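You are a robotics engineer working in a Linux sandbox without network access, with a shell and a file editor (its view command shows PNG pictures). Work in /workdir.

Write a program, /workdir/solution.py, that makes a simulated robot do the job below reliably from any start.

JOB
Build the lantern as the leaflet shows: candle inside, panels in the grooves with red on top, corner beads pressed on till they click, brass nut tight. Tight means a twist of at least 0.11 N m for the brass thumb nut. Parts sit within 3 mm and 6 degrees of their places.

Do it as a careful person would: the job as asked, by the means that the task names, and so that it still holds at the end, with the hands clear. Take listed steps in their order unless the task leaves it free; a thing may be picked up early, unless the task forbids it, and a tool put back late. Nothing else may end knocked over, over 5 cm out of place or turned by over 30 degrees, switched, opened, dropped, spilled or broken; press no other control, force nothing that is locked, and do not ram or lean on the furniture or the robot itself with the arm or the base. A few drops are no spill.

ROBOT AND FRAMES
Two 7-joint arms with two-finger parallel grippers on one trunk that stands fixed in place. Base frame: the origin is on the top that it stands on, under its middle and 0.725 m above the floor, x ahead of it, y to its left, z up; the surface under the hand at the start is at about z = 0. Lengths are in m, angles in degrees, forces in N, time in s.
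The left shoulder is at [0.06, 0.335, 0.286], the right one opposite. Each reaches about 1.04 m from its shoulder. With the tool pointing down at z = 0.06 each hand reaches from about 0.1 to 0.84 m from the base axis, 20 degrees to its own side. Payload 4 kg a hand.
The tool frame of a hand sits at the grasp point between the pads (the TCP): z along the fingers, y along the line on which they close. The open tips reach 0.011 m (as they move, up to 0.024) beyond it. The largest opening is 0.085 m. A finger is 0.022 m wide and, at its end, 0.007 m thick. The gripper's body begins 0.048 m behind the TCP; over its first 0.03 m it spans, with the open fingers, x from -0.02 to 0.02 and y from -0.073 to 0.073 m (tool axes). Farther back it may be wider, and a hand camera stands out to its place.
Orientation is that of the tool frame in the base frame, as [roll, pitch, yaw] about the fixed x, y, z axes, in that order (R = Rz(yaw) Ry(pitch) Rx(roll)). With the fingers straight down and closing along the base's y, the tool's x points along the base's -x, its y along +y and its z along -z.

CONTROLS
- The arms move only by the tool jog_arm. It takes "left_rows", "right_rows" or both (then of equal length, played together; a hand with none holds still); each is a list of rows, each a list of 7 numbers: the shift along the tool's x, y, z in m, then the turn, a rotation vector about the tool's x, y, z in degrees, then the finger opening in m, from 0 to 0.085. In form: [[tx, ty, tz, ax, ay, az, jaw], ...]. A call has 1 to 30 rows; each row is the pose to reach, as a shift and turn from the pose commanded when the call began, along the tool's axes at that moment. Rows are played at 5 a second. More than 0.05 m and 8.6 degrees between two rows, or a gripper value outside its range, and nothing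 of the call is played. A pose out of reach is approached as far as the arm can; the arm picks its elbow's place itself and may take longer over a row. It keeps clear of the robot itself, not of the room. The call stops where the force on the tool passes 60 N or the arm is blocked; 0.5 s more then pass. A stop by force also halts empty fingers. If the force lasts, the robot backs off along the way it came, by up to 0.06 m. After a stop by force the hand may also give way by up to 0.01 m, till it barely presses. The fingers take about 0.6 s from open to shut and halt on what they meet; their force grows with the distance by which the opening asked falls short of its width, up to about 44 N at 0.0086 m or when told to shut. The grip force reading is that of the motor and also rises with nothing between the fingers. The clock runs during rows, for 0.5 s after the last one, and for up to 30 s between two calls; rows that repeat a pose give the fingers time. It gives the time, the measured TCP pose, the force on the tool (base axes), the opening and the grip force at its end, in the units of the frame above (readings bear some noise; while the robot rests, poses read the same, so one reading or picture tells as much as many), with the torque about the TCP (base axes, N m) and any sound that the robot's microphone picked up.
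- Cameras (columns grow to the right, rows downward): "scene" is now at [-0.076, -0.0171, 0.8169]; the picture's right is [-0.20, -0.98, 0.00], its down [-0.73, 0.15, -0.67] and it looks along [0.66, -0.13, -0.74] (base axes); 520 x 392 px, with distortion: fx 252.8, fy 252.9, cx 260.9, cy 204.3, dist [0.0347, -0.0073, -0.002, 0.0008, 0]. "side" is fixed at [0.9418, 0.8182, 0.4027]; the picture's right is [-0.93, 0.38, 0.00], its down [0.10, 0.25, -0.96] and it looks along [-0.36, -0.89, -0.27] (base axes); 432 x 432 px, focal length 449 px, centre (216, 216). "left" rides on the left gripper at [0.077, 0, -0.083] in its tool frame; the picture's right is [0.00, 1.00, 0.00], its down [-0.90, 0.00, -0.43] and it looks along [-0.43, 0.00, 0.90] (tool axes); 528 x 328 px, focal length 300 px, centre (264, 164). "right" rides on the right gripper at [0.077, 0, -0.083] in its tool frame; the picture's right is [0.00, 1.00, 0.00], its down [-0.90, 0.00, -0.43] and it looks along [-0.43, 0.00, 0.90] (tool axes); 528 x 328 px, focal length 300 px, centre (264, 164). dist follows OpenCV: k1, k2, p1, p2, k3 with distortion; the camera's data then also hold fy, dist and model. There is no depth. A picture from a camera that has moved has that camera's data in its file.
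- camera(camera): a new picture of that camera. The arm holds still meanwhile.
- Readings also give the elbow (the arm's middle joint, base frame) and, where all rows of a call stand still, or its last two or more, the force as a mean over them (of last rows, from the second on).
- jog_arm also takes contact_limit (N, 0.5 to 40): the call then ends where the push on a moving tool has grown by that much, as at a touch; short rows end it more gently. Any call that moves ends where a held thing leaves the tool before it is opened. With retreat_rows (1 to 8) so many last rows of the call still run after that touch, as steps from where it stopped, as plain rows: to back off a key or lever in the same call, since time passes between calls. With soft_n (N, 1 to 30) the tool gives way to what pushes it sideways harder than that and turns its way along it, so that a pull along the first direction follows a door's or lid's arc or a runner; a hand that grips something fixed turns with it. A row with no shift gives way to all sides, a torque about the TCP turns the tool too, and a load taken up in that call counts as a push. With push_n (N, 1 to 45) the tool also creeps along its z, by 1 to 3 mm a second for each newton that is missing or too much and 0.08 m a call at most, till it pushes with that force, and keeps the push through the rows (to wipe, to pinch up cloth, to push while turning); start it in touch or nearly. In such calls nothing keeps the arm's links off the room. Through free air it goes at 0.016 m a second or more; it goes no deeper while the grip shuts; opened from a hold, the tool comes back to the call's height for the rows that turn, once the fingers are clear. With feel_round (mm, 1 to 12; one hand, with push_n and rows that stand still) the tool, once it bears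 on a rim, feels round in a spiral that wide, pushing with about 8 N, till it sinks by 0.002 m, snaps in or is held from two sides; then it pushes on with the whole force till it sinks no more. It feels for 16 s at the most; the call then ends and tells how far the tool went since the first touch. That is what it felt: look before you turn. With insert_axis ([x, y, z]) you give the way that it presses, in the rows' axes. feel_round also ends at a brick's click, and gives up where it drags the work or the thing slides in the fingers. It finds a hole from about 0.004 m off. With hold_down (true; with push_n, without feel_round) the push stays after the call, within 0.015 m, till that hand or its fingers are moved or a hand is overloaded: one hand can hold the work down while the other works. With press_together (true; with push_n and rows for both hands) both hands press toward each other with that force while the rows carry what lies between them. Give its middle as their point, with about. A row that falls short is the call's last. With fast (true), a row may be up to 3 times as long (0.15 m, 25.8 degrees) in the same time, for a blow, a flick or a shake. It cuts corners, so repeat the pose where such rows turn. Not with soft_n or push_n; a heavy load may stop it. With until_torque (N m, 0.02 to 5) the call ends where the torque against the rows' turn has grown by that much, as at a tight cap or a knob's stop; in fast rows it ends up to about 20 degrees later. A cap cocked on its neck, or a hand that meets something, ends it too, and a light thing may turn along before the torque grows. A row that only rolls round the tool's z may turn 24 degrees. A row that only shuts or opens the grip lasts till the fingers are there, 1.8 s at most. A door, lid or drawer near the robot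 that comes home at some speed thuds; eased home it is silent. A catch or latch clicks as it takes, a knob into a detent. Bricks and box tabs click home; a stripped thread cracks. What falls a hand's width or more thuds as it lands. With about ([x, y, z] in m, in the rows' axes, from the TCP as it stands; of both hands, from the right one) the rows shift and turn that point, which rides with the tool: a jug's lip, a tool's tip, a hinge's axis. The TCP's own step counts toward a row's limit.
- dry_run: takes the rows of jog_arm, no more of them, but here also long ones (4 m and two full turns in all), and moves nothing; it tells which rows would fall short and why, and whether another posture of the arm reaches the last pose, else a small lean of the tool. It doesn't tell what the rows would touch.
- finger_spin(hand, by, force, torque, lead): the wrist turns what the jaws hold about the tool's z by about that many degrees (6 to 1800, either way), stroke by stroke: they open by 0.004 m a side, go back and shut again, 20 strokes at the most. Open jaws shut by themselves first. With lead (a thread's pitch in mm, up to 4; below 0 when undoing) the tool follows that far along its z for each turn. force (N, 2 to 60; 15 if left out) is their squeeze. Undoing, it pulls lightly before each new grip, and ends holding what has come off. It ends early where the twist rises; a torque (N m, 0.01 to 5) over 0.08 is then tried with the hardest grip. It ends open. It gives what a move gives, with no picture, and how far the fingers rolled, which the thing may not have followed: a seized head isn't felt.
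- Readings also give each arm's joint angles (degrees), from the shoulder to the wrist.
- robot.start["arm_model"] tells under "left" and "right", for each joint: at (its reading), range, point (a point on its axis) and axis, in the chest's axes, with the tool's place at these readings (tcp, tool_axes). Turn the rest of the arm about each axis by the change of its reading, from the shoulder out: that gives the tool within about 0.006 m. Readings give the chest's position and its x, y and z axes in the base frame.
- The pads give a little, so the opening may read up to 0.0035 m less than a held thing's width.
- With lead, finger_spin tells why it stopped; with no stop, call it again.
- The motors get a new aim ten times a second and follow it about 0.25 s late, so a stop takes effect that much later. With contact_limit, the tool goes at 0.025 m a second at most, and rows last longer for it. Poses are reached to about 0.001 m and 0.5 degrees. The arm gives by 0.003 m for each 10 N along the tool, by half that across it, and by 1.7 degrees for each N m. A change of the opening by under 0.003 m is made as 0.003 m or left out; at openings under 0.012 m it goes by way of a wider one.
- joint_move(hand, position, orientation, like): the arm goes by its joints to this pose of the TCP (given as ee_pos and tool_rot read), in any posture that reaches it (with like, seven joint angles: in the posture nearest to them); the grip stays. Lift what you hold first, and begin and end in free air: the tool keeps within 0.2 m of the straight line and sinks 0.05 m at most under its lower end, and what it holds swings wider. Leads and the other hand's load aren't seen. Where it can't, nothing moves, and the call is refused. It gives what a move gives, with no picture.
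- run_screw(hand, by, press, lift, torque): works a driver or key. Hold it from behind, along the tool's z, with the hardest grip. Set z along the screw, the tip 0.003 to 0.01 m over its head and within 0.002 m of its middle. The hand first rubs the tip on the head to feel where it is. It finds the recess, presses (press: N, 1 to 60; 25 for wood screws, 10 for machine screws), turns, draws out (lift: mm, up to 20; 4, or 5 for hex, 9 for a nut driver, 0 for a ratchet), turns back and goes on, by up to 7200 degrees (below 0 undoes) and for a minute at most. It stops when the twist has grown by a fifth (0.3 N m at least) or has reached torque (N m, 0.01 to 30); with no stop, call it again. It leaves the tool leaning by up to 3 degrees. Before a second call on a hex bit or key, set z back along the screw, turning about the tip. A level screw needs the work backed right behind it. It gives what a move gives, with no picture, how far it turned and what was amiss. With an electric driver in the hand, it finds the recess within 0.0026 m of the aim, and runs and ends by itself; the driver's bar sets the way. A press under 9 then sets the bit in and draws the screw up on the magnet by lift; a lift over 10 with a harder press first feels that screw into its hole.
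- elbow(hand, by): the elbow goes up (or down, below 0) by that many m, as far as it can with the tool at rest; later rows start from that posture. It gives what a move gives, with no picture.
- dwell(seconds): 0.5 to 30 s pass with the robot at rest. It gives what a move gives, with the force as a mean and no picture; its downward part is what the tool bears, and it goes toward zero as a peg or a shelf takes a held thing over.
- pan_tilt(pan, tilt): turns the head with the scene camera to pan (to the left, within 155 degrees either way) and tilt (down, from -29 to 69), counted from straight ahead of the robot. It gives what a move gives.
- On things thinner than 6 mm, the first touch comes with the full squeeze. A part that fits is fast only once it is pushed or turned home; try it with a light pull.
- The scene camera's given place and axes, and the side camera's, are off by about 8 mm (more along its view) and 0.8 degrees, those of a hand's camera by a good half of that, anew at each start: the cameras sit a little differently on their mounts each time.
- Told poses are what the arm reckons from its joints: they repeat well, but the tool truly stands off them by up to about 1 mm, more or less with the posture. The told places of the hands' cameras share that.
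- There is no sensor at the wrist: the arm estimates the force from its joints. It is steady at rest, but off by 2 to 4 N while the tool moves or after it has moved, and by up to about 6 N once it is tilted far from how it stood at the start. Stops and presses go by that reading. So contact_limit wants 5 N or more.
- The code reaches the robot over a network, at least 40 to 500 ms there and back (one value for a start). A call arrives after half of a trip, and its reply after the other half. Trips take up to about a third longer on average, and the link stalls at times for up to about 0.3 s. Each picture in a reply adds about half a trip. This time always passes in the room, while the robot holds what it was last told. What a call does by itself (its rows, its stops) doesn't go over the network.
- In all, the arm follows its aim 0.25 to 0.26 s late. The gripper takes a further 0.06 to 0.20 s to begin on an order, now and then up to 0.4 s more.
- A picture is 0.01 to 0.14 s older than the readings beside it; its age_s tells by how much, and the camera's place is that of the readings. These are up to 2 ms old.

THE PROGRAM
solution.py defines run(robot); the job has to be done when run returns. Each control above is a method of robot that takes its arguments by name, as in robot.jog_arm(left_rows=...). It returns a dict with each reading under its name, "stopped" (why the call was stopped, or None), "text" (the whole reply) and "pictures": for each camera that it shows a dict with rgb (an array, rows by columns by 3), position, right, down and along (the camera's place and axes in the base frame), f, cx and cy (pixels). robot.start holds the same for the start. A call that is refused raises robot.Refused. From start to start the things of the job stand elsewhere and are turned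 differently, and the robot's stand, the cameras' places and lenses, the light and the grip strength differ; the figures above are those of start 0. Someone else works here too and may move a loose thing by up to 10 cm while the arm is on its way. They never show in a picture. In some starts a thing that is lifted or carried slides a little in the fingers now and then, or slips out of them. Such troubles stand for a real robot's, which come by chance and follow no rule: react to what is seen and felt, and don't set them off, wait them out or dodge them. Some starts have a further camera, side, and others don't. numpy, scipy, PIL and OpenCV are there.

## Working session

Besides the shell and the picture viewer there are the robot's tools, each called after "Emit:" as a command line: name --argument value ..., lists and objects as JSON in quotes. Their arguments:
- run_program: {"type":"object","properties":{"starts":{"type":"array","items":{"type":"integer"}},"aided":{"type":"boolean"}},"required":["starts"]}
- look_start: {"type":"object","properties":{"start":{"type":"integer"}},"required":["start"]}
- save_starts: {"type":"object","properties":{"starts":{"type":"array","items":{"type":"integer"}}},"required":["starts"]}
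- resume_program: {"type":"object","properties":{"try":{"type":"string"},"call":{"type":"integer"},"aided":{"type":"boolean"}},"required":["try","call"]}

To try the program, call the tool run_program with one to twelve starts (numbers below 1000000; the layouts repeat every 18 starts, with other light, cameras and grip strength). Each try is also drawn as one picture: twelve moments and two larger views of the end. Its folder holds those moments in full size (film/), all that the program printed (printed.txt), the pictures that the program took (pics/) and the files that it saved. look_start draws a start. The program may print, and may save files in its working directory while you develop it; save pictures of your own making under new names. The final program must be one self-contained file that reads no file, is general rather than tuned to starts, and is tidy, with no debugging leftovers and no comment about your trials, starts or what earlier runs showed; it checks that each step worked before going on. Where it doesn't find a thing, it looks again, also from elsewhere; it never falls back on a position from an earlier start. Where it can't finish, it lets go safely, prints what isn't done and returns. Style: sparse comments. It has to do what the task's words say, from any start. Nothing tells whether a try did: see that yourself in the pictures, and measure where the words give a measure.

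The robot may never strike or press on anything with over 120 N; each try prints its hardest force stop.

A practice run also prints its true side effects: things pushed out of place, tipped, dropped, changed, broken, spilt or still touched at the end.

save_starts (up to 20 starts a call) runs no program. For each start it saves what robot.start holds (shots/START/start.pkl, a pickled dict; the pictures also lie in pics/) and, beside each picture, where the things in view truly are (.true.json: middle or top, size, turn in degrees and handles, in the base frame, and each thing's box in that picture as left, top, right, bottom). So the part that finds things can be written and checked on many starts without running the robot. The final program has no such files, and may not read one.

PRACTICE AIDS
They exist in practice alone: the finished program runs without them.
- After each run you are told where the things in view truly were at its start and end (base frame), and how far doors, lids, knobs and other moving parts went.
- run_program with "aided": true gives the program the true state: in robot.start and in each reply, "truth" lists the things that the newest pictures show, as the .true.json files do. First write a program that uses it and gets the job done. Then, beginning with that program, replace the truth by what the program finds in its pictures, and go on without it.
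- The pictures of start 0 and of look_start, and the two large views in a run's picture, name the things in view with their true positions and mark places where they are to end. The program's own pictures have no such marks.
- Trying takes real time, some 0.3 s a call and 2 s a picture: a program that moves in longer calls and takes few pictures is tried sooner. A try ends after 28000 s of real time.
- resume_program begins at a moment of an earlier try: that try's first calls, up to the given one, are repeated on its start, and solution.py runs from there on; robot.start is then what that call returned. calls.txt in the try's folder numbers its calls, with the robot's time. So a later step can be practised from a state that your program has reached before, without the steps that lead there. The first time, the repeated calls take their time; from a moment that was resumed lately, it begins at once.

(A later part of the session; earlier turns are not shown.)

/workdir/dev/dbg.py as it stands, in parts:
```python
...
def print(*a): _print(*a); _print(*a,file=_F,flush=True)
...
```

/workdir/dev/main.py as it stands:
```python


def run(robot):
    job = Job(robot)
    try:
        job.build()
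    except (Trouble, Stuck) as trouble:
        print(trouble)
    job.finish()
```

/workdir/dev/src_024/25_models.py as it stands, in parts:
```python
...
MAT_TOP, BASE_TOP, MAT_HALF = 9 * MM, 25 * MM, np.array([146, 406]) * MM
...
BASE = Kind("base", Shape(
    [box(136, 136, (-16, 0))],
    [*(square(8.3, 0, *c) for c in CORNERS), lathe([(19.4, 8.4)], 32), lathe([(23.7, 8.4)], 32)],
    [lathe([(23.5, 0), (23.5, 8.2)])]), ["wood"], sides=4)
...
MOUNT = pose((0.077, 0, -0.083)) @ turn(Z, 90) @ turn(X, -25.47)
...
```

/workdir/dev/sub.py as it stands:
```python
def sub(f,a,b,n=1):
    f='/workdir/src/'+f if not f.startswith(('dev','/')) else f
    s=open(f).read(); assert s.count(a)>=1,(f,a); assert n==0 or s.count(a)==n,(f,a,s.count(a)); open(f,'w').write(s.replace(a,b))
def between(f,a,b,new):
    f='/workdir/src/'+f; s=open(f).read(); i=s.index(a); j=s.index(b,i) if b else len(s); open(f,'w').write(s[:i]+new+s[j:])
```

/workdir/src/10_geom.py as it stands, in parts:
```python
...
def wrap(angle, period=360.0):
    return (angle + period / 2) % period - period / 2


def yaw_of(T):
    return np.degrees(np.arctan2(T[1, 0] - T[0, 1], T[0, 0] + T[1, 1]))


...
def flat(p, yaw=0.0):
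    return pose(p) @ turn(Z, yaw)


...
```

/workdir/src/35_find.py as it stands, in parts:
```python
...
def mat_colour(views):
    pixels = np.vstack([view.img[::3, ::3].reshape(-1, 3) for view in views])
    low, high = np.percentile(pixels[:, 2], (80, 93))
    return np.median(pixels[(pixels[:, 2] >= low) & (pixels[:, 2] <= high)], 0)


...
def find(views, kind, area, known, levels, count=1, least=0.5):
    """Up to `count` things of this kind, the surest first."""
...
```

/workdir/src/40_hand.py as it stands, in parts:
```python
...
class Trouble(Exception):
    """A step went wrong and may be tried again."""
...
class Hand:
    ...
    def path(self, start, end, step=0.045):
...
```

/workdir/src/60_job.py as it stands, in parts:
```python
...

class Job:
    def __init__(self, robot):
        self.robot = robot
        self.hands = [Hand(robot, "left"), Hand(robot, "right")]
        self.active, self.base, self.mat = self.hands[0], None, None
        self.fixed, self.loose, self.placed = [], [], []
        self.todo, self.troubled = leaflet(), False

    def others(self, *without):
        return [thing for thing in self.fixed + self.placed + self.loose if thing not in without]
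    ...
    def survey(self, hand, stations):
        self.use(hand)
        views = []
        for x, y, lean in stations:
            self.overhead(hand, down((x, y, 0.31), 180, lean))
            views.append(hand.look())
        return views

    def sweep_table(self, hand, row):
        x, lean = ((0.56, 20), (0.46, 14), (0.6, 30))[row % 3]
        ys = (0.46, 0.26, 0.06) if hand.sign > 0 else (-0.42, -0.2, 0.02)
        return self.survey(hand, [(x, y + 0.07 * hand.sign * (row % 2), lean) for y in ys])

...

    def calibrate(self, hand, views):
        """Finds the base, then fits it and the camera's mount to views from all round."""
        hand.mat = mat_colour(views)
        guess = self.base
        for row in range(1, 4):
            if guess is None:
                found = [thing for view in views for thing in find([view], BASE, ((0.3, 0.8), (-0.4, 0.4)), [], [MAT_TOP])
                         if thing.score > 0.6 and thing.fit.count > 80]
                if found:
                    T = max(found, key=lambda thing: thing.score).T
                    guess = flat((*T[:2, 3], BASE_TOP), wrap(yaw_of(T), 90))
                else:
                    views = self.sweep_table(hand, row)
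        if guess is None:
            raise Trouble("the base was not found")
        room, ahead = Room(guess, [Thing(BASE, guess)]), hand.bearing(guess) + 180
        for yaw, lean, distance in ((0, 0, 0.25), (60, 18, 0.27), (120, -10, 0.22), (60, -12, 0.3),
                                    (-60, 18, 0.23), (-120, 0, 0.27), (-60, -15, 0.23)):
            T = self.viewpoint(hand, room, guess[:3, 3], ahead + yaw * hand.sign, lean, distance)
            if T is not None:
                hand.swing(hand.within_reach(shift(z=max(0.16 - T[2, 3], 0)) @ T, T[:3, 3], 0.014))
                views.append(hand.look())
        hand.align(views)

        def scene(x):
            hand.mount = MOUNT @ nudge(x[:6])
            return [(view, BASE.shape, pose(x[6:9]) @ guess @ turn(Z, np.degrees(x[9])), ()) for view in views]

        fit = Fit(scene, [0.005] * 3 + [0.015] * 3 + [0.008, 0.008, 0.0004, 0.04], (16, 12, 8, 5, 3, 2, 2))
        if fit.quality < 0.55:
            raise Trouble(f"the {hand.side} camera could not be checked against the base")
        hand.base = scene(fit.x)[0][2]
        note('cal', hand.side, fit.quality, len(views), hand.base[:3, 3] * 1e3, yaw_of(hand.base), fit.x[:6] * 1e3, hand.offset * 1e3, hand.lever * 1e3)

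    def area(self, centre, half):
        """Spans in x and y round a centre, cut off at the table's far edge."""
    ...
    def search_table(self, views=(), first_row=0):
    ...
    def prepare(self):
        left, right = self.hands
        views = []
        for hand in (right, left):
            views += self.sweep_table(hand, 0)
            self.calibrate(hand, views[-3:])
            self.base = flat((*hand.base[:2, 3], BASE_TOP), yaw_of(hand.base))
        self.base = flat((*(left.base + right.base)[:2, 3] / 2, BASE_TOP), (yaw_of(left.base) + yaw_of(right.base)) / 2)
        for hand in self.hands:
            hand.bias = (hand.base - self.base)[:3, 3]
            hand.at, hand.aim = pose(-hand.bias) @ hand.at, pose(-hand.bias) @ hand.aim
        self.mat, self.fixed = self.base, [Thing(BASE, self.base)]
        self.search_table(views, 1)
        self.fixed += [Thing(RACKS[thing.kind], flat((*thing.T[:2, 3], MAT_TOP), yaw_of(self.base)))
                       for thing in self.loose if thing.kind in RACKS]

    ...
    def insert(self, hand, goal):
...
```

```bash
cd /workdir/dev; for f in dbg.py mkx.sh dropx.py resume.py sub.py sumr.sh vw.py p3.py; do echo "=== $f"; cat $f; done
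```

```text
=== dbg.py

import pickle as _pk, sys as _sys
np.set_printoptions(precision=1,suppress=True,linewidth=200)
LOG=[]; _F=open('trace.txt','w'); _N=[0]; _JOB=[]
_print=print
def print(*a): _print(*a); _print(*a,file=_F,flush=True)
def note(*a): _print(f"#{_N[0]} v{len(LOG)-1}",*[round(float(x),3) if isinstance(x,float) else [round(float(q),2) for q in x] if isinstance(x,list) else x for x in a],file=_F,flush=True)
def _swivel(r,side):
    S=np.array([.06,.335*(1 if side=='left' else -1),.286]); T=pose(r[side+'_ee_pos'],Rotation.from_euler('xyz',r[side+'_tool_rot'],degrees=True).as_matrix())
    l=unit(apply(T,-WRIST*Z)-S); e=np.array(r[side+'_elbow'])-S; up=unit(Z-l*l[2]); return np.degrees(np.arctan2(e@np.cross(up,l),e@up))
def _brief(r,side):
    known=('hardest','stops so','t:','left_','right_','chest','head','left joints','right joints')
    extra=[l for l in r['text'].split('\n') if not l.startswith(known)]; extra=[l.split('; the commanded')[0].replace('the force on the tool changed by as much as was asked','touch') for l in extra]
    return f"t{r['t']} {side[0]} at {np.round(np.array(r[side+'_ee_pos'])*1e3,1).tolist()} {r[side+'_tool_rot']} F{r[side+'_contact_force']} o{r[side+'_opening']*1e3:.1f} j{np.round(r[side+'_joint angles']).astype(int).tolist()} sw{_swivel(r,side):.0f} ez{r[side+'_elbow'][2]:.2f} {extra or ''}".replace(', ',',')
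class _Robot:
    def __init__(s,r): s.r=r; s.start=r.start; s.Refused=r.Refused
    def __getattr__(s,n):
        def f(**k):
            o=getattr(s.r,n)(**k); _N[0]+=1
            if n!='camera':
                side=k.get('hand') or ('left' if 'left_rows' in k else 'right'); rows=k.get(side+'_rows',())
                _print(f'  .{_N[0]}',n if n!='jog_arm' else len(rows),_brief(o,side),{a:b for a,b in k.items() if 'rows' not in a} or '',file=_F,flush=True)
            return o
        return f
_look=Hand.look
def _l(self,*a,**k):
    v=_look(self,*a,**k); j=_JOB[0] if _JOB else None
    LOG.append(dict(side=self.side,rgb=v.rgb,told=v.told,offset=self.offset.copy(),lever=self.lever.copy(),bias=self.bias.copy(),opening=v.opening,f=v.f,centre=v.centre,mount=self.mount.copy(),t=self.reply['t'],at=self.at.copy(),mat=self.mat,call=_N[0],
        held=(self.load.kind.name,self.held.copy()) if self.load else None,base=j and j.base,
        things=j and [(t.kind.name,t.T.copy(),g) for g,l in (('fixed',j.fixed),('loose',j.loose),('placed',j.placed)) for t in l]))
    return v
Hand.look=_l
_init=Job.__init__
def _i(s,r): _init(s,r); _JOB.append(s)
Job.__init__=_i
_run=run
def run(robot):
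    try: _run(_Robot(robot))
    finally:
        for e in LOG: e['rgb']=cv2.imencode('.png',e['rgb'])[1]
        _pk.dump(LOG,open('log.pkl','wb'))
=== mkx.sh
#!/bin/bash
# mkx.sh RUN VIEW DROPS [code]
cd /workdir/dev; python3 resume.py $1 $2 "${4:-pass}"; sed "s/@DROPS@/$3/" dropx.py >> rmain.py; [ -n "$5" ] && cat $5 >> rmain.py; cd ..; dev/build.sh dev/rmain.py
=== dropx.py

DROPS=list(@DROPS@)
_play=Hand.play; _ins=Job.insert; _cnt=[None]
def _p(self,poses,jaw,**o):
    if _cnt[0] is not None and self.load:
        k=_cnt[0]
        if k>=len(poses): _cnt[0]-=len(poses)
        else:
            _cnt[0]=None
            rows=[[*map(float,(inv(self.aim)@T)[:3,3]),*map(float,rotvec(inv(self.aim)@T)),float(jaw if i<k else self.load.kind.width+0.006)] for i,T in enumerate(poses[:k+4])]
            self.order("jog_arm",**{self.side+"_rows":rows}); self.aim=self.at.copy(); self.jaw=rows[-1][6]
            self.load.lost_at,self.load=self.at[:3,3],None
            raise Trouble("dropped on purpose")
    return _play(self,poses,jaw,**o)
def _i2(self,hand,goal):
    if DROPS: _cnt[0]=DROPS.pop(0)
    return _ins(self,hand,goal)
Hand.play=_p; Job.insert=_i2
=== resume.py
"""resume.py RUN VIEW [SKIP] -> dev/rmain.py restoring the state logged with that view"""
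from tools import *
H,V=load(sys.argv[1]); k=int(sys.argv[2]); e=V[k].e
last={v.side:v.e for v in V}
if len(last)<2: last={**{v.side:v.e for v in load(os.environ.get('FULL','011'))[1]},**last}
st=dict(hands={s:(last[s]['mount'].tolist(),last[s]['offset'].tolist(),last[s]['mat'].tolist(),last[s].get('bias',np.zeros(3)).tolist(),last[s].get('lever',np.zeros(3)).tolist()) for s in last},base=e['base'].tolist(),things=[(n,T.tolist(),g) for n,T,g in e['things']],active=e['side'])
open('/workdir/dev/rmain.py','w').write(f'''
ST={st!r}
def run(robot):
    job=Job(robot); K={{k.name:k for k in [*KIT,BASE]}}; job.mat=job.base=np.array(ST['base'])
    for h in job.hands:
        h.mount,h.offset,h.mat,h.bias,h.lever=map(np.array,ST['hands'][h.side]); h.read(robot.start); h.aim=h.at.copy(); h.jaw=min(h.opening,.085)
        if h.side==ST['active']: job.active=h
    for n,T,g in ST['things']:
        T=np.array(T); getattr(job,g).append(Thing(K.get(n) or RACKS[POST if T[0,3]>job.base[0,3] else PANEL],T))
    job.todo=leaflet()[len(job.placed):]
    {sys.argv[3] if len(sys.argv)>3 else 'pass'}
    try: job.work(job.todo)
    except (Trouble,Stuck) as t: print(t)
    job.finish()
''')
print('view',k,'is call',e['call'],'-> resume at call',e['call']-1)
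=== sub.py
def sub(f,a,b,n=1):
    f='/workdir/src/'+f if not f.startswith(('dev','/')) else f
    s=open(f).read(); assert s.count(a)>=1,(f,a); assert n==0 or s.count(a)==n,(f,a,s.count(a)); open(f,'w').write(s.replace(a,b))
def between(f,a,b,new):
    f='/workdir/src/'+f; s=open(f).read(); i=s.index(a); j=s.index(b,i) if b else len(s); open(f,'w').write(s[:i]+new+s[j:])
=== sumr.sh
#!/bin/bash
for r in "$@"; do echo "== $r"; grep -v "^  \." $r/trace.txt | awk '
$3=="cal"{print "cal",$4,$5,$6,$7,$8,$9,$10,$11; next}
$3=="move"{printf "\n %s %s %s%s:", $1,$4,substr($5,1,1),($6=="True"||$7=="True")?"":"*"; next}
$3=="left"{printf " %.1f", $NF; next}
$3=="perch"{printf " p%.1f", $NF; next}
$3=="load"{ if ($5!="0.0" && $6!="0.0") printf " slid%s", ($4=="top")?$6:$5; next}
$3=="pressed"{printf " click%s/%.1f/%s", $4,$5,$NF; next}
$3=="twist"{printf " tw%s/%s/%s", $4,$5,$6; next}
$3=="placed"{n=split($0,a,/[][]/); printf " => [%s] %.1f", a[4], $NF; next}
$3=="seen"{next}
{printf "\n%s", substr($0,1,110)}'; echo; echo "elbow calls: $(grep -c ' elbow ' $r/trace.txt) leant: $(grep -c leant $r/trace.txt) min ez: $(grep -o 'ez0\.[0-9]*' $r/trace.txt | sort | head -1) max sw: $(grep -o ' sw-\?[0-9]*' $r/trace.txt | tr -d ' sw-' | sort -n | tail -1)"; done
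=== vw.py
from tools import *
H,V=load(sys.argv[1]); ks=list(map(int,sys.argv[2:]))
mont([bgr(V[k]) for k in ks],3,'/workdir/v/a.png',1,ks)
=== p3.py
from scenes import *
def desc(p,t):
    g=p.grasp; ang=np.degrees(np.arctan2(-g[0,2],-g[2,2])); 
    return f"{p.hand.side[0]}{p.cost:.0f}{'S' if p.scoop else 'g'}{ang:.0f}/t{tilt_of(p.start@g@FLIP):.0f}>k{tilt_of(p.goal)/90:.0f}t{tilt_of(p.goal@g@FLIP):.0f}"
rng=np.random.default_rng(int(sys.argv[1]))
def settle_flat(room,T):
    return T
for s in map(int,sys.argv[2:]):
  for n in (0,2):
    job=scene(s); steps=job.todo
    for st in steps[:5+n]:
        t=job.nearest(st.kind,job.base@st.place); job.loose.remove(t); t.T=job.base@st.place; job.placed.append(t)
    G=job.base@steps[5+n].place; t=job.nearest(PANEL,G); room=job.room(t); o=[]
    for it in range(5000):
        if len(o)>=3: break
        c=job.base[:3,3]*(1,1,0)+(rng.uniform(-.13,.13),rng.uniform(-.2,.25),MAT_TOP+1.5*MM)
        t.T=flat(c,rng.uniform(0,360))@turn(X,90)@shift(z=-.054)
        if room.clearance(PANEL.shape,t.T)<0 or cKDTree(room.points[:,:2]).query(c[:2])[0]<.04: continue
        t0=time.time(); q=f"({(t.middle-job.base[:3,3])[0]*1e3:.0f},{(t.middle-job.base[:3,3])[1]*1e3:.0f} y{np.degrees(np.arctan2(t.T[1,2],t.T[0,2])):.0f})"
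        for i in range(6):
            p=job.route(t,G,job.hands)
            if not p:
                h,P=plan_drag(room,job.hands,t)
                if len(P)<2 or gap(P[0],P[-1])<.005: q+=' FAIL'; break
                t.T=shift(*(P[-1]-P[0])[:2,3])@t.T; q+=f" D{h.side[0]}{len(P)}({(t.middle-job.base[:3,3])[0]*1e3:.0f},{(t.middle-job.base[:3,3])[1]*1e3:.0f})"; continue
            if p.final: q+=' ok'; break
            q+=' '+desc(p,t); t.T=p.goal
        o.append(q+f" {time.time()-t0:.0f}s")
    print(s%18,n,job.base[:2,3].round(2),'\n   '+'\n   '.join(o),flush=True)
```

```bash
cd /workdir/dev; cat > /tmp/e1.py <<'EOF'
import sys; sys.path.insert(0,'/workdir/dev')
from sub import *
between('60_job.py','    def calibrate(self, hand, views):','        room, ahead =','''    def calibrate(self, hand, row):
        """Finds the base, then fits it and the camera's mount to views from all round; returns the first views."""
        views = self.sweep_table(hand, row)
        hand.mat, hand.mount, guess = mat_colour(views), MOUNT, self.base
        if guess is None or row:
            found = [thing for view in views for thing in find([view], BASE, ((0.3, 0.8), (-0.4, 0.4)), [], [MAT_TOP])
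                     if thing.score > 0.6 and thing.fit.count > 80]
            if not found and guess is None:
                raise Trouble("the base was not found")
            for thing in sorted(found, key=lambda thing: thing.score)[-1:]:
                guess = flat((*thing.T[:2, 3], BASE_TOP), wrap(yaw_of(thing.T), 90))
''')
sub('60_job.py','''        hand.base = scene(fit.x)[0][2]
''','''        hand.base = scene(fit.x)[0][2]
        self.base = flat((*hand.base[:2, 3], BASE_TOP), yaw_of(hand.base))
''')
sub('60_job.py','''hand.offset * 1e3, hand.lever * 1e3)
''','''hand.offset * 1e3, hand.lever * 1e3)
        return views[:3]
''')
between('60_job.py','''        views = []
        for hand in (right, left):''','''        self.base = flat((*(left.base''','''        views = persist(functools.partial(self.calibrate, right)) + persist(functools.partial(self.calibrate, left))
''')
sub('60_job.py','''        self.search_table(views, 1)
''','''        persist(lambda attempt: self.search_table(views, 1))
''')
sub('60_job.py','''class Job:
''','''def persist(action, attempts=4):
    """Calls the action with the number of the attempt until it meets no trouble."""
    for attempt in range(attempts - 1):
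        try:
            return action(attempt)
        except Trouble as trouble:
            print(f"{trouble}; looking again")
    return action(attempts - 1)


class Job:
''')
EOF
python3 /tmp/e1.py; cd ..; sed -n '/def calibrate/,/def area/p' src/60_job.py; sed -n '/def prepare/,/def look_round/p' src/60_job.py; dev/build.sh dev/main.py
```

```text
    def calibrate(self, hand, row):
        """Finds the base, then fits it and the camera's mount to views from all round; returns the first views."""
        views = self.sweep_table(hand, row)
        hand.mat, hand.mount, guess = mat_colour(views), MOUNT, self.base
        if guess is None or row:
            found = [thing for view in views for thing in find([view], BASE, ((0.3, 0.8), (-0.4, 0.4)), [], [MAT_TOP])
                     if thing.score > 0.6 and thing.fit.count > 80]
            if not found and guess is None:
                raise Trouble("the base was not found")
            for thing in sorted(found, key=lambda thing: thing.score)[-1:]:
                guess = flat((*thing.T[:2, 3], BASE_TOP), wrap(yaw_of(thing.T), 90))
        room, ahead = Room(guess, [Thing(BASE, guess)]), hand.bearing(guess) + 180
        for yaw, lean, distance in ((0, 0, 0.25), (60, 18, 0.27), (120, -10, 0.22), (60, -12, 0.3),
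                                    (-60, 18, 0.23), (-120, 0, 0.27), (-60, -15, 0.23)):
            T = self.viewpoint(hand, room, guess[:3, 3], ahead + yaw * hand.sign, lean, distance)
            if T is not None:
                hand.swing(hand.within_reach(shift(z=max(0.16 - T[2, 3], 0)) @ T, T[:3, 3], 0.014))
                views.append(hand.look())
        hand.align(views)

        def scene(x):
            hand.mount = MOUNT @ nudge(x[:6])
            return [(view, BASE.shape, pose(x[6:9]) @ guess @ turn(Z, np.degrees(x[9])), ()) for view in views]

        fit = Fit(scene, [0.005] * 3 + [0.015] * 3 + [0.008, 0.008, 0.0004, 0.04], (16, 12, 8, 5, 3, 2, 2))
        if fit.quality < 0.55:
            raise Trouble(f"the {hand.side} camera could not be checked against the base")
        hand.base = scene(fit.x)[0][2]
        self.base = flat((*hand.base[:2, 3], BASE_TOP), yaw_of(hand.base))
        note('cal', hand.side, fit.quality, len(views), hand.base[:3, 3] * 1e3, yaw_of(hand.base), fit.x[:6] * 1e3, hand.offset * 1e3, hand.lever * 1e3)
        return views[:3]

    def area(self, centre, half):
    def prepare(self):
        left, right = self.hands
        views = persist(functools.partial(self.calibrate, right)) + persist(functools.partial(self.calibrate, left))
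        self.base = flat((*(left.base + right.base)[:2, 3] / 2, BASE_TOP), (yaw_of(left.base) + yaw_of(right.base)) / 2)
        for hand in self.hands:
            hand.bias = (hand.base - self.base)[:3, 3]
            hand.at, hand.aim = pose(-hand.bias) @ hand.at, pose(-hand.bias) @ hand.aim
        self.mat, self.fixed = self.base, [Thing(BASE, self.base)]
        persist(lambda attempt: self.search_table(views, 1))
        self.fixed += [Thing(RACKS[thing.kind], flat((*thing.T[:2, 3], MAT_TOP), yaw_of(self.base)))
                       for thing in self.loose if thing.kind in RACKS]

    def look_round(self, hand, thing, yaw):
```

Emit:
run_program --starts '[78,67,69,71]'

```text
start 78: the program ran to its end; ended at 1064 s after 746 calls; force stops 0; side effects: none; picture: runs/028_start78/film.png
truly, at the start (base frame, m): battery candle middle [0.581, 0.047, 0.04], turned -37.0 degrees; grooved post middle [0.635, 0.105, 0.083], turned 90.0 degrees; grooved post middle [0.635, 0.165, 0.083], turned 90.0 degrees; grooved post middle [0.635, 0.225, 0.083], turned 90.0 degrees; grooved post middle [0.635, 0.285, 0.083], turned 90.0 degrees; red and blue panel middle [0.495, 0.114, 0.063], turned 180.0 degrees; red and blue panel middle [0.495, 0.17, 0.063], turned 180.0 degrees; red and blue panel middle [0.495, 0.226, 0.063], turned 180.0 degrees; red and blue panel middle [0.495, 0.282, 0.063], turned 180.0 degrees; top frame middle [0.49, -0.27, 0.04], turned 90.0 degrees; lantern roof middle [0.496, -0.464, 0.029], turned -143.0 degrees; red corner bead middle [0.617, -0.204, 0.019], turned -37.0 degrees; red corner bead middle [0.587, -0.268, 0.019], turned -161.0 degrees; red corner bead middle [0.675, -0.396, 0.019], turned -34.0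 degrees; red corner bead middle [0.613, -0.451, 0.019], turned 144.0 degrees; brass thumb nut middle [0.592, -0.338, 0.024], turned -167.0 degrees
truly, at the end (base frame, m): battery candle middle [0.55, -0.086, 0.056], turned -65.0 degrees; grooved post middle [0.618, 0.007, 0.08], turned -152.0 degrees; grooved post middle [0.658, -0.088, 0.08], turned 5.0 degrees; grooved post middle [0.553, -0.144, 0.085], turned 103.0 degrees; grooved post middle [0.513, -0.037, 0.094], turned 114.0 degrees; red and blue panel middle [0.588, -0.189, 0.02], turned 178.0 degrees; red and blue panel middle [0.6, -0.078, 0.043], turned -93.0 degrees; red and blue panel middle [0.531, -0.094, 0.077], turned 113.0 degrees; red and blue panel middle [0.555, -0.013, 0.026], turned 178.0 degrees; top frame middle [0.604, -0.056, 0.168], turned 114.0 degrees; lantern roof middle [0.496, -0.464, 0.029], turned -143.0 degrees; red corner bead middle [0.629, 0.012, 0.15], turned -57.0 degrees; red corner bead middle [0.67, -0.084, 0.149], turned 49.0 degrees; red corner bead middle [0.675, -0.396, 0.019], turned -34.0 degrees; red corner bead middle [0.613, -0.451, 0.019], turned 144.0 degrees; brass thumb nut middle [0.592, -0.338, 0.024], turned -167.0 degrees
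the right arm did not get there (out of reach); looking again
the right arm did not get there (out of reach); looking again
the bead does not go into its place; looking again
the bead is not where it was; looking again
the bead could not be put in its place
not done: bead, bead, bead, roof, nut

start 67: the program ran to its end; ended at 1162 s after 570 calls; force stops 0; side effects: none; picture: runs/028_start67/film.png
truly, at the start (base frame, m): battery candle middle [0.75, 0.109, 0.019], turned 94.0 degrees; grooved post middle [0.635, 0.205, 0.083], turned 90.0 degrees; grooved post middle [0.635, 0.265, 0.083], turned 90.0 degrees; grooved post middle [0.635, 0.325, 0.083], turned 90.0 degrees; grooved post middle [0.635, 0.385, 0.083], turned 90.0 degrees; red and blue panel middle [0.495, 0.214, 0.063], turned 180.0 degrees; red and blue panel middle [0.495, 0.27, 0.063], turned 180.0 degrees; red and blue panel middle [0.495, 0.326, 0.063], turned 180.0 degrees; red and blue panel middle [0.495, 0.382, 0.063], turned 180.0 degrees; top frame middle [0.49, -0.17, 0.04], turned 90.0 degrees; lantern roof middle [0.497, -0.378, 0.029], turned -4.0 degrees; red corner bead middle [0.64, -0.135, 0.019], turned 90.0 degrees; red corner bead middle [0.678, 0.049, 0.019], turned 111.0 degrees; red corner bead middle [0.589, -0.191, 0.019], turned -73.0 degrees; red corner bead middle [0.556, -0.271, 0.019], turned -30.0 degrees; brass thumb nut middle [0.631, -0.376, 0.024], turned -171.0 degrees
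truly, at the end (base frame, m): battery candle middle [0.55, 0.015, 0.056], turned -124.0 degrees; grooved post middle [0.602, 0.067, 0.085], turned -180.0 degrees; grooved post middle [0.602, -0.037, 0.085], turned -180.0 degrees; grooved post middle [0.498, -0.037, 0.085], turned -180.0 degrees; grooved post middle [0.498, 0.067, 0.085], turned 90.0 degrees; red and blue panel middle [0.549, -0.037, 0.079], turned 179.0 degrees; red and blue panel middle [0.602, 0.015, 0.079], turned 89.0 degrees; red and blue panel middle [0.498, 0.016, 0.079], turned 89.0 degrees; red and blue panel middle [0.551, 0.067, 0.079], turned 179.0 degrees; top frame middle [0.55, 0.015, 0.166], turned 89.0 degrees; lantern roof middle [0.55, 0.015, 0.165], turned -1.0 degrees; red corner bead middle [0.602, -0.037, 0.155], turned 107.0 degrees; red corner bead middle [0.602, 0.067, 0.155], turned 81.0 degrees; red corner bead middle [0.498, -0.037, 0.155], turned -58.0 degrees; red corner bead middle [0.498, 0.067, 0.155], turned 15.0 degrees; brass thumb nut middle [0.55, 0.015, 0.199], turned 167.0 degrees

start 69: the program ran to its end; ended at 1492 s after 701 calls; force stops 0; side effects: none; picture: runs/028_start69/film.png
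truly, at the start (base frame, m): battery candle middle [0.748, 0.001, 0.019], turned 83.0 degrees; grooved post middle [0.635, 0.205, 0.083], turned 90.0 degrees; grooved post middle [0.635, 0.265, 0.083], turned 90.0 degrees; grooved post middle [0.635, 0.325, 0.083], turned 90.0 degrees; grooved post middle [0.635, 0.385, 0.083], turned 90.0 degrees; red and blue panel middle [0.495, 0.214, 0.063], turned 180.0 degrees; red and blue panel middle [0.495, 0.27, 0.063], turned 180.0 degrees; red and blue panel middle [0.495, 0.326, 0.063], turned 180.0 degrees; red and blue panel middle [0.495, 0.382, 0.063], turned 180.0 degrees; top frame middle [0.49, -0.17, 0.04], turned 90.0 degrees; lantern roof middle [0.438, -0.306, 0.029], turned -92.0 degrees; red corner bead middle [0.649, 0.033, 0.019], turned -17.0 degrees; red corner bead middle [0.706, -0.145, 0.01], turned -67.0 degrees; red corner bead middle [0.686, -0.276, 0.019], turned 107.0 degrees; red corner bead middle [0.671, -0.067, 0.019], turned -61.0 degrees; brass thumb nut middle [0.685, -0.321, 0.024], turned -165.0 degrees
truly, at the end (base frame, m): battery candle middle [0.55, 0.015, 0.056], turned -87.0 degrees; grooved post middle [0.602, 0.067, 0.085], turned -180.0 degrees; grooved post middle [0.602, -0.037, 0.085], turned -180.0 degrees; grooved post middle [0.498, -0.037, 0.085], turned -180.0 degrees; grooved post middle [0.498, 0.067, 0.085], turned 90.0 degrees; red and blue panel middle [0.549, -0.037, 0.079], turned 179.0 degrees; red and blue panel middle [0.602, 0.014, 0.079], turned 89.0 degrees; red and blue panel middle [0.498, 0.016, 0.079], turned 89.0 degrees; red and blue panel middle [0.551, 0.067, 0.079], turned 179.0 degrees; top frame middle [0.55, 0.015, 0.166], turned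 89.0 degrees; lantern roof middle [0.551, 0.015, 0.165], turned -91.0 degrees; red corner bead middle [0.498, 0.067, 0.155], turned 12.0 degrees; red corner bead middle [0.602, -0.037, 0.155], turned -38.0 degrees; red corner bead middle [0.498, -0.037, 0.155], turned 77.0 degrees; red corner bead middle [0.602, 0.067, 0.155], turned -106.0 degrees; brass thumb nut middle [0.55, 0.015, 0.199], turned 179.0 degrees
the top frame is not where it was; looking again
the top frame left the fingers; looking again
the roof left the fingers; looking again

start 71: the program ran to its end; ended at 1155 s after 624 calls; force stops 0; side effects: none; picture: runs/028_start71/film.png
truly, at the start (base frame, m): battery candle middle [0.686, -0.125, 0.04], turned -39.0 degrees; grooved post middle [0.635, 0.105, 0.083], turned 90.0 degrees; grooved post middle [0.635, 0.165, 0.083], turned 90.0 degrees; grooved post middle [0.635, 0.225, 0.083], turned 90.0 degrees; grooved post middle [0.635, 0.285, 0.083], turned 90.0 degrees; red and blue panel middle [0.495, 0.114, 0.063], turned 180.0 degrees; red and blue panel middle [0.495, 0.17, 0.063], turned 180.0 degrees; red and blue panel middle [0.495, 0.226, 0.063], turned 180.0 degrees; red and blue panel middle [0.495, 0.282, 0.063], turned 180.0 degrees; top frame middle [0.49, -0.27, 0.04], turned 90.0 degrees; lantern roof middle [0.464, -0.41, 0.029], turned -10.0 degrees; red corner bead middle [0.587, -0.234, 0.019], turned 107.0 degrees; red corner bead middle [0.566, -0.455, 0.019], turned 107.0 degrees; red corner bead middle [0.689, -0.423, 0.019], turned -13.0 degrees; red corner bead middle [0.578, -0.38, 0.019], turned 97.0 degrees; brass thumb nut middle [0.593, -0.335, 0.024], turned -39.0 degrees
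truly, at the end (base frame, m): battery candle middle [0.55, -0.085, 0.056], turned -24.0 degrees; grooved post middle [0.602, -0.033, 0.085], turned -180.0 degrees; grooved post middle [0.602, -0.137, 0.085], turned -180.0 degrees; grooved post middle [0.498, -0.137, 0.085], turned 90.0 degrees; grooved post middle [0.498, -0.033, 0.085], turned 90.0 degrees; red and blue panel middle [0.549, -0.137, 0.079], turned 179.0 degrees; red and blue panel middle [0.602, -0.086, 0.079], turned -91.0 degrees; red and blue panel middle [0.498, -0.084, 0.079], turned 89.0 degrees; red and blue panel middle [0.551, -0.033, 0.079], turned 179.0 degrees; top frame middle [0.55, -0.085, 0.166], turned 89.0 degrees; lantern roof middle [0.55, -0.085, 0.165], turned -1.0 degrees; red corner bead middle [0.602, -0.033, 0.155], turned 136.0 degrees; red corner bead middle [0.498, -0.137, 0.155], turned 151.0 degrees; red corner bead middle [0.498, -0.033, 0.155], turned 33.0 degrees; red corner bead middle [0.602, -0.137, 0.155], turned 83.0 degrees; brass thumb nut middle [0.55, -0.085, 0.199], turned -56.0 degrees
```

```bash
cd /workdir; dev/sumr.sh runs/028_start78; grep -n -B14 -A6 "did not get there" runs/028_start78/trace.txt | cut -c1-260
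```

```text
== runs/028_start78
cal right 0.888 10 [549.5 -85.1 24.4] 0.066 [
cal left 0.808 10 [550.3 -84.3 24.9] 0.009 [

 #62 candle l: slid0.003 0.9 => [ 0.1 -0.8  0.6] 0.0
 #87 post l: 0.8 => [ 0.  -0.4  1.1] 0.6
 #112 post l: 1.2 => [-0.  -0.5  0.7] 0.1
 #138 post l: 11.2 1.1 => [-0.4 -0.3  0.3] 0.4
 #170 post l: 0.8 => [-0.1 -0.4  1.1] 0.7
 #197 panel r: p0.3 0.0 => [-0.   0.2  0.4] 0.3
 #225 panel r: p3.8 -0.6 => [ 0.6 -0.2  0.9] 0.0
 #254 panel l: p0.3 0.0 => [ 0.  -0.2  0.7] 0.2
 #283 panel l: p0.4 -0.1 => [-0.  -0.7  0.4] 0.4
 #313 top f: 0.5 => [0.5 0.4 0.5] 0.2
 #339 bead r: 2.4 click1/0.2/12.8] => [0.3 0.2 0.6] 0.0
 #370 bead r: 2.4 click1/0.2/12.8]
the right arm did not get there (out of reach); looking again
#400 v88 base 0.706 77 [ 0.7 -0.6] 0.328 click0/-0.1/32.3] click0/-0.2/32.1] click0/-0.1/32.9]
 #476 bead r: 2.1 click0/0.1/31.7]
the right arm did not get there (out of reach); looking again
#510 v101 base 0.691 78 [1.  0.4] -0.488 click0/0.0/32.5] click0/0.1/30.7] click0/0.0/33.6]
 #585 bead r: 2.3 click0/0.0/] click0/0.0/34.1] click0/0.0/33.5]
 #660 bead r: 12.7 12.8 12.9 12.8 13.0 12.8 12.7 12.7 12.9 12.8 13.0 12.9 12.9 12.8
the bead does not go into its place; looking again slid0.003
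#740 v125 base 0.345 516 [ 1.  -0.5] 0.01
the bead is not where it was; looking again
the bead could not be put in its place
not done: bead, bead, bead, roof, nut
elbow calls: 10 leant: 0 min ez: ez0.50 max sw: 31
378-  .378 2 t633.2 r at [601.3,-137.1,202.3] [-179.8,0.2,15.0] F[0.1,-2.2,-5.3] o34.4 j[18,41,-3,66,2,73,-6] sw-3 ez0.60  
379-  .379 1 t634.5 r at [601.0,-137.0,200.5] [179.7,0.3,15.0] F[0.3,-0.1,-3.0] o0.0 j[18,41,-3,66,2,73,-6] sw-3 ez0.60  
380-  .380 1 t635.3 r at [601.0,-137.0,200.6] [179.7,0.3,15.0] F[0.4,0.0,-3.2] o0.0 j[18,41,-3,66,2,73,-6] sw-3 ez0.60  
381-  .381 1 t636.0 r at [601.5,-138.3,199.5] [179.7,0.3,15.0] F[1.7,-1.1,-2.5] o0.0 j[18,41,-3,66,2,73,-6] sw-3 ez0.60  
382-  .382 1 t636.8 r at [601.4,-136.9,200.4] [179.7,0.3,15.0] F[1.8,-1.3,-3.0] o0.0 j[18,41,-3,66,2,73,-6] sw-3 ez0.60  
383-  .383 9 t639.5 r at [602.3,-136.5,190.1] [179.7,0.2,15.0] F[0.5,-2.1,-1.6] o0.0 j[18,42,-3,67,2,71,-6] sw-3 ez0.60 ['stopped in row 9 (right hand): touch'] {'contact_limit': 6.5}
384-  .384 1 t640.3 r at [601.6,-136.5,189.7] [179.7,0.0,15.0] F[1.2,-1.7,0.9] o0.0 j[18,42,-3,68,2,71,-6] sw-3 ez0.60  
385-  .385 1 t641.1 r at [601.5,-137.2,189.6] [179.8,-0.1,15.1] F[0.8,-1.3,2.2] o0.0 j[18,41,-3,68,2,71,-6] sw-3 ez0.60  
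386-  .386 1 t641.9 r at [601.9,-136.8,189.6] [179.8,-0.2,15.0] F[-0.1,-1.7,5.1] o0.0 j[18,41,-3,68,2,71,-6] sw-3 ez0.60  
387-  .387 1 t642.7 r at [601.5,-137.1,189.6] [179.8,-0.4,15.1] F[0.7,-1.7,8.4] o0.0 j[18,41,-3,68,2,70,-6] sw-3 ez0.60  
388-  .388 1 t643.4 r at [602.0,-136.8,189.5] [179.8,-0.4,15.1] F[-1.3,-1.5,12.5] o0.0 j[18,41,-3,68,2,70,-6] sw-3 ez0.60  
389-  .389 1 t644.2 r at [601.9,-137.0,188.5] [179.8,-0.6,15.0] F[-1.3,-0.7,12.8] o0.0 j[18,41,-3,68,2,70,-6] sw-3 ez0.60 ['heard: snap'] 
390-#389 v85 pressed 1 0.228 [-1.3 -0.7 12.8]
391-  .390 4 t645.6 r at [600.3,-137.6,197.3] [179.7,0.1,15.0] F[2.1,-1.5,-2.3] o0.0 j[18,41,-3,67,2,72,-6] sw-3 ez0.60  
392:the right arm did not get there (out of reach); looking again
393-  .391 2 t646.8 r at [600.4,-137.6,197.5] [-179.8,0.0,15.0] F[1.2,-2.5,-2.0] o12.1 j[18,41,-3,67,2,72,-6] sw-3 ez0.60  
394-  .392 4 t648.2 r at [600.9,-138.0,247.6] [-179.8,0.0,15.1] F[1.1,-2.4,-4.0] o12.1 j[18,39,-3,61,2,80,-6] sw-3 ez0.61  
395-  .393 3 t649.4 r at [601.3,-138.6,379.8] [179.9,0.1,15.1] F[1.7,0.2,-3.7] o12.1 j[19,40,-3,35,2,105,-5] sw-4 ez0.61  
396-  .394 joint_move t651.7 r at [499.8,-399.8,379.8] [179.9,0.1,0.0] F[0.3,-1.4,-3.5] o12.1 j[-12,18,-5,71,2,91,8] sw-3 ez0.69  {'hand': 'right', 'position': [0.5, -0.4, 0.38], 'orientation': [180, 0, 0], 'like': [-8, 25, 0, 65, 0, 90, 8]}
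397-  .395 6 t654.3 r at [549.5,-175.9,311.1] [-179.8,-20.0,-0.2] F[1.5,-2.2,-2.8] o85.1 j[14,16,-10,91,13,56,-29] sw-4 ez0.69  
398-  .397 5 t656.7 r at [430.5,-85.4,310.2] [-179.8,-25.3,-0.2] F[2.7,-5.2,-0.6] o85.1 j[32,7,-16,104,25,54,-59] sw-3 ez0.70  
--
489-  .488 1 t758.7 r at [602.4,-137.0,188.6] [179.8,0.0,44.8] F[0.0,-0.6,2.7] o0.0 j[9,43,-21,67,16,72,15] sw-17 ez0.59  
490-  .489 1 t759.5 r at [601.5,-136.6,188.7] [179.7,-0.1,44.8] F[1.5,-0.4,5.3] o0.0 j[9,43,-21,68,16,72,15] sw-17 ez0.59  
491-  .490 1 t760.2 r at [602.0,-137.0,188.7] [179.7,-0.2,44.8] F[0.8,-0.3,8.4] o0.0 j[9,43,-21,68,16,72,15] sw-16 ez0.59  
492-  .491 1 t761.0 r at [601.7,-137.1,188.6] [179.6,-0.4,44.8] F[0.7,-0.3,10.9] o0.0 j[9,43,-21,68,16,71,15] sw-17 ez0.59  
493-  .492 1 t761.8 r at [602.0,-136.8,188.6] [179.6,-0.4,44.9] F[0.1,-1.2,13.7] o0.0 j[9,43,-21,68,16,71,15] sw-16 ez0.59  
494-  .493 1 t762.6 r at [601.4,-136.9,188.6] [179.5,-0.6,44.8] F[-0.3,-1.8,15.9] o0.0 j[9,43,-21,68,16,71,15] sw-16 ez0.60  
495-  .494 1 t763.4 r at [601.4,-136.9,188.6] [179.5,-0.7,44.8] F[-0.6,-2.0,17.2] o0.0 j[9,43,-21,68,16,71,15] sw-16 ez0.60  
496-  .495 1 t764.1 r at [601.8,-136.6,188.5] [179.4,-0.8,44.8] F[-0.4,-2.4,19.5] o0.0 j[9,43,-21,68,16,70,15] sw-16 ez0.60  
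497-  .496 1 t764.9 r at [601.8,-136.9,188.5] [179.4,-0.9,44.8] F[-0.3,-2.6,22.9] o0.0 j[9,43,-21,69,16,70,15] sw-16 ez0.60  
498-  .497 1 t765.7 r at [601.4,-137.1,188.5] [179.3,-1.1,44.8] F[0.0,-2.0,25.8] o0.0 j[9,42,-21,69,16,70,15] sw-16 ez0.60  
499-  .498 1 t766.5 r at [601.4,-137.1,188.5] [179.2,-1.2,44.8] F[-0.2,-2.1,28.8] o0.0 j[9,42,-21,69,16,70,15] sw-16 ez0.60  
500-  .499 1 t767.3 r at [601.6,-136.9,188.4] [179.1,-1.3,44.8] F[-0.6,-2.1,31.7] o0.0 j[9,42,-21,69,16,70,15] sw-16 ez0.60  
501-#499 v98 pressed 0 0.128 [-0.6 -2.1 31.7]
502-  .500 7 t769.3 r at [600.3,-138.0,197.4] [-179.8,-0.1,45.3] F[1.7,0.1,-2.3] o0.0 j[9,43,-22,67,15,73,16] sw-16 ez0.60  
503:the right arm did not get there (out of reach); looking again
504-  .501 2 t770.4 r at [600.3,-138.0,197.3] [-179.8,-0.1,45.8] F[1.3,-0.4,-1.9] o12.1 j[9,43,-22,67,15,73,16] sw-17 ez0.60  
505-  .502 4 t771.8 r at [600.5,-137.5,247.1] [-179.8,-0.1,45.8] F[0.7,-0.2,-1.9] o12.1 j[9,41,-22,61,14,81,17] sw-17 ez0.61  
506-  .503 3 t773.0 r at [600.2,-137.7,379.5] [-179.8,-0.2,45.9] F[1.9,-0.9,-3.2] o12.1 j[13,41,-21,35,14,105,21] sw-18 ez0.60  
507-  .504 joint_move t775.4 r at [500.0,-400.3,380.0] [-179.9,0.0,0.0] F[-0.5,-2.1,-2.7] o12.1 j[-14,18,-7,71,2,91,7] sw-4 ez0.69  {'hand': 'right', 'position': [0.5, -0.4, 0.38], 'orientation': [180, 0, 0], 'like': [-8, 25, 0, 65, 0, 90, 8]}
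508-  .505 6 t778.1 r at [550.1,-176.0,309.3] [180.0,-20.2,0.0] F[-0.1,-2.7,-2.6] o85.1 j[13,16,-12,91,14,55,-30] sw-5 ez0.69  
509-  .507 5 t780.6 r at [429.5,-84.6,308.2] [-179.9,-24.8,-0.2] F[-0.2,-2.2,-1.1] o85.1 j[30,8,-17,104,25,54,-60] sw-3 ez0.70  
```

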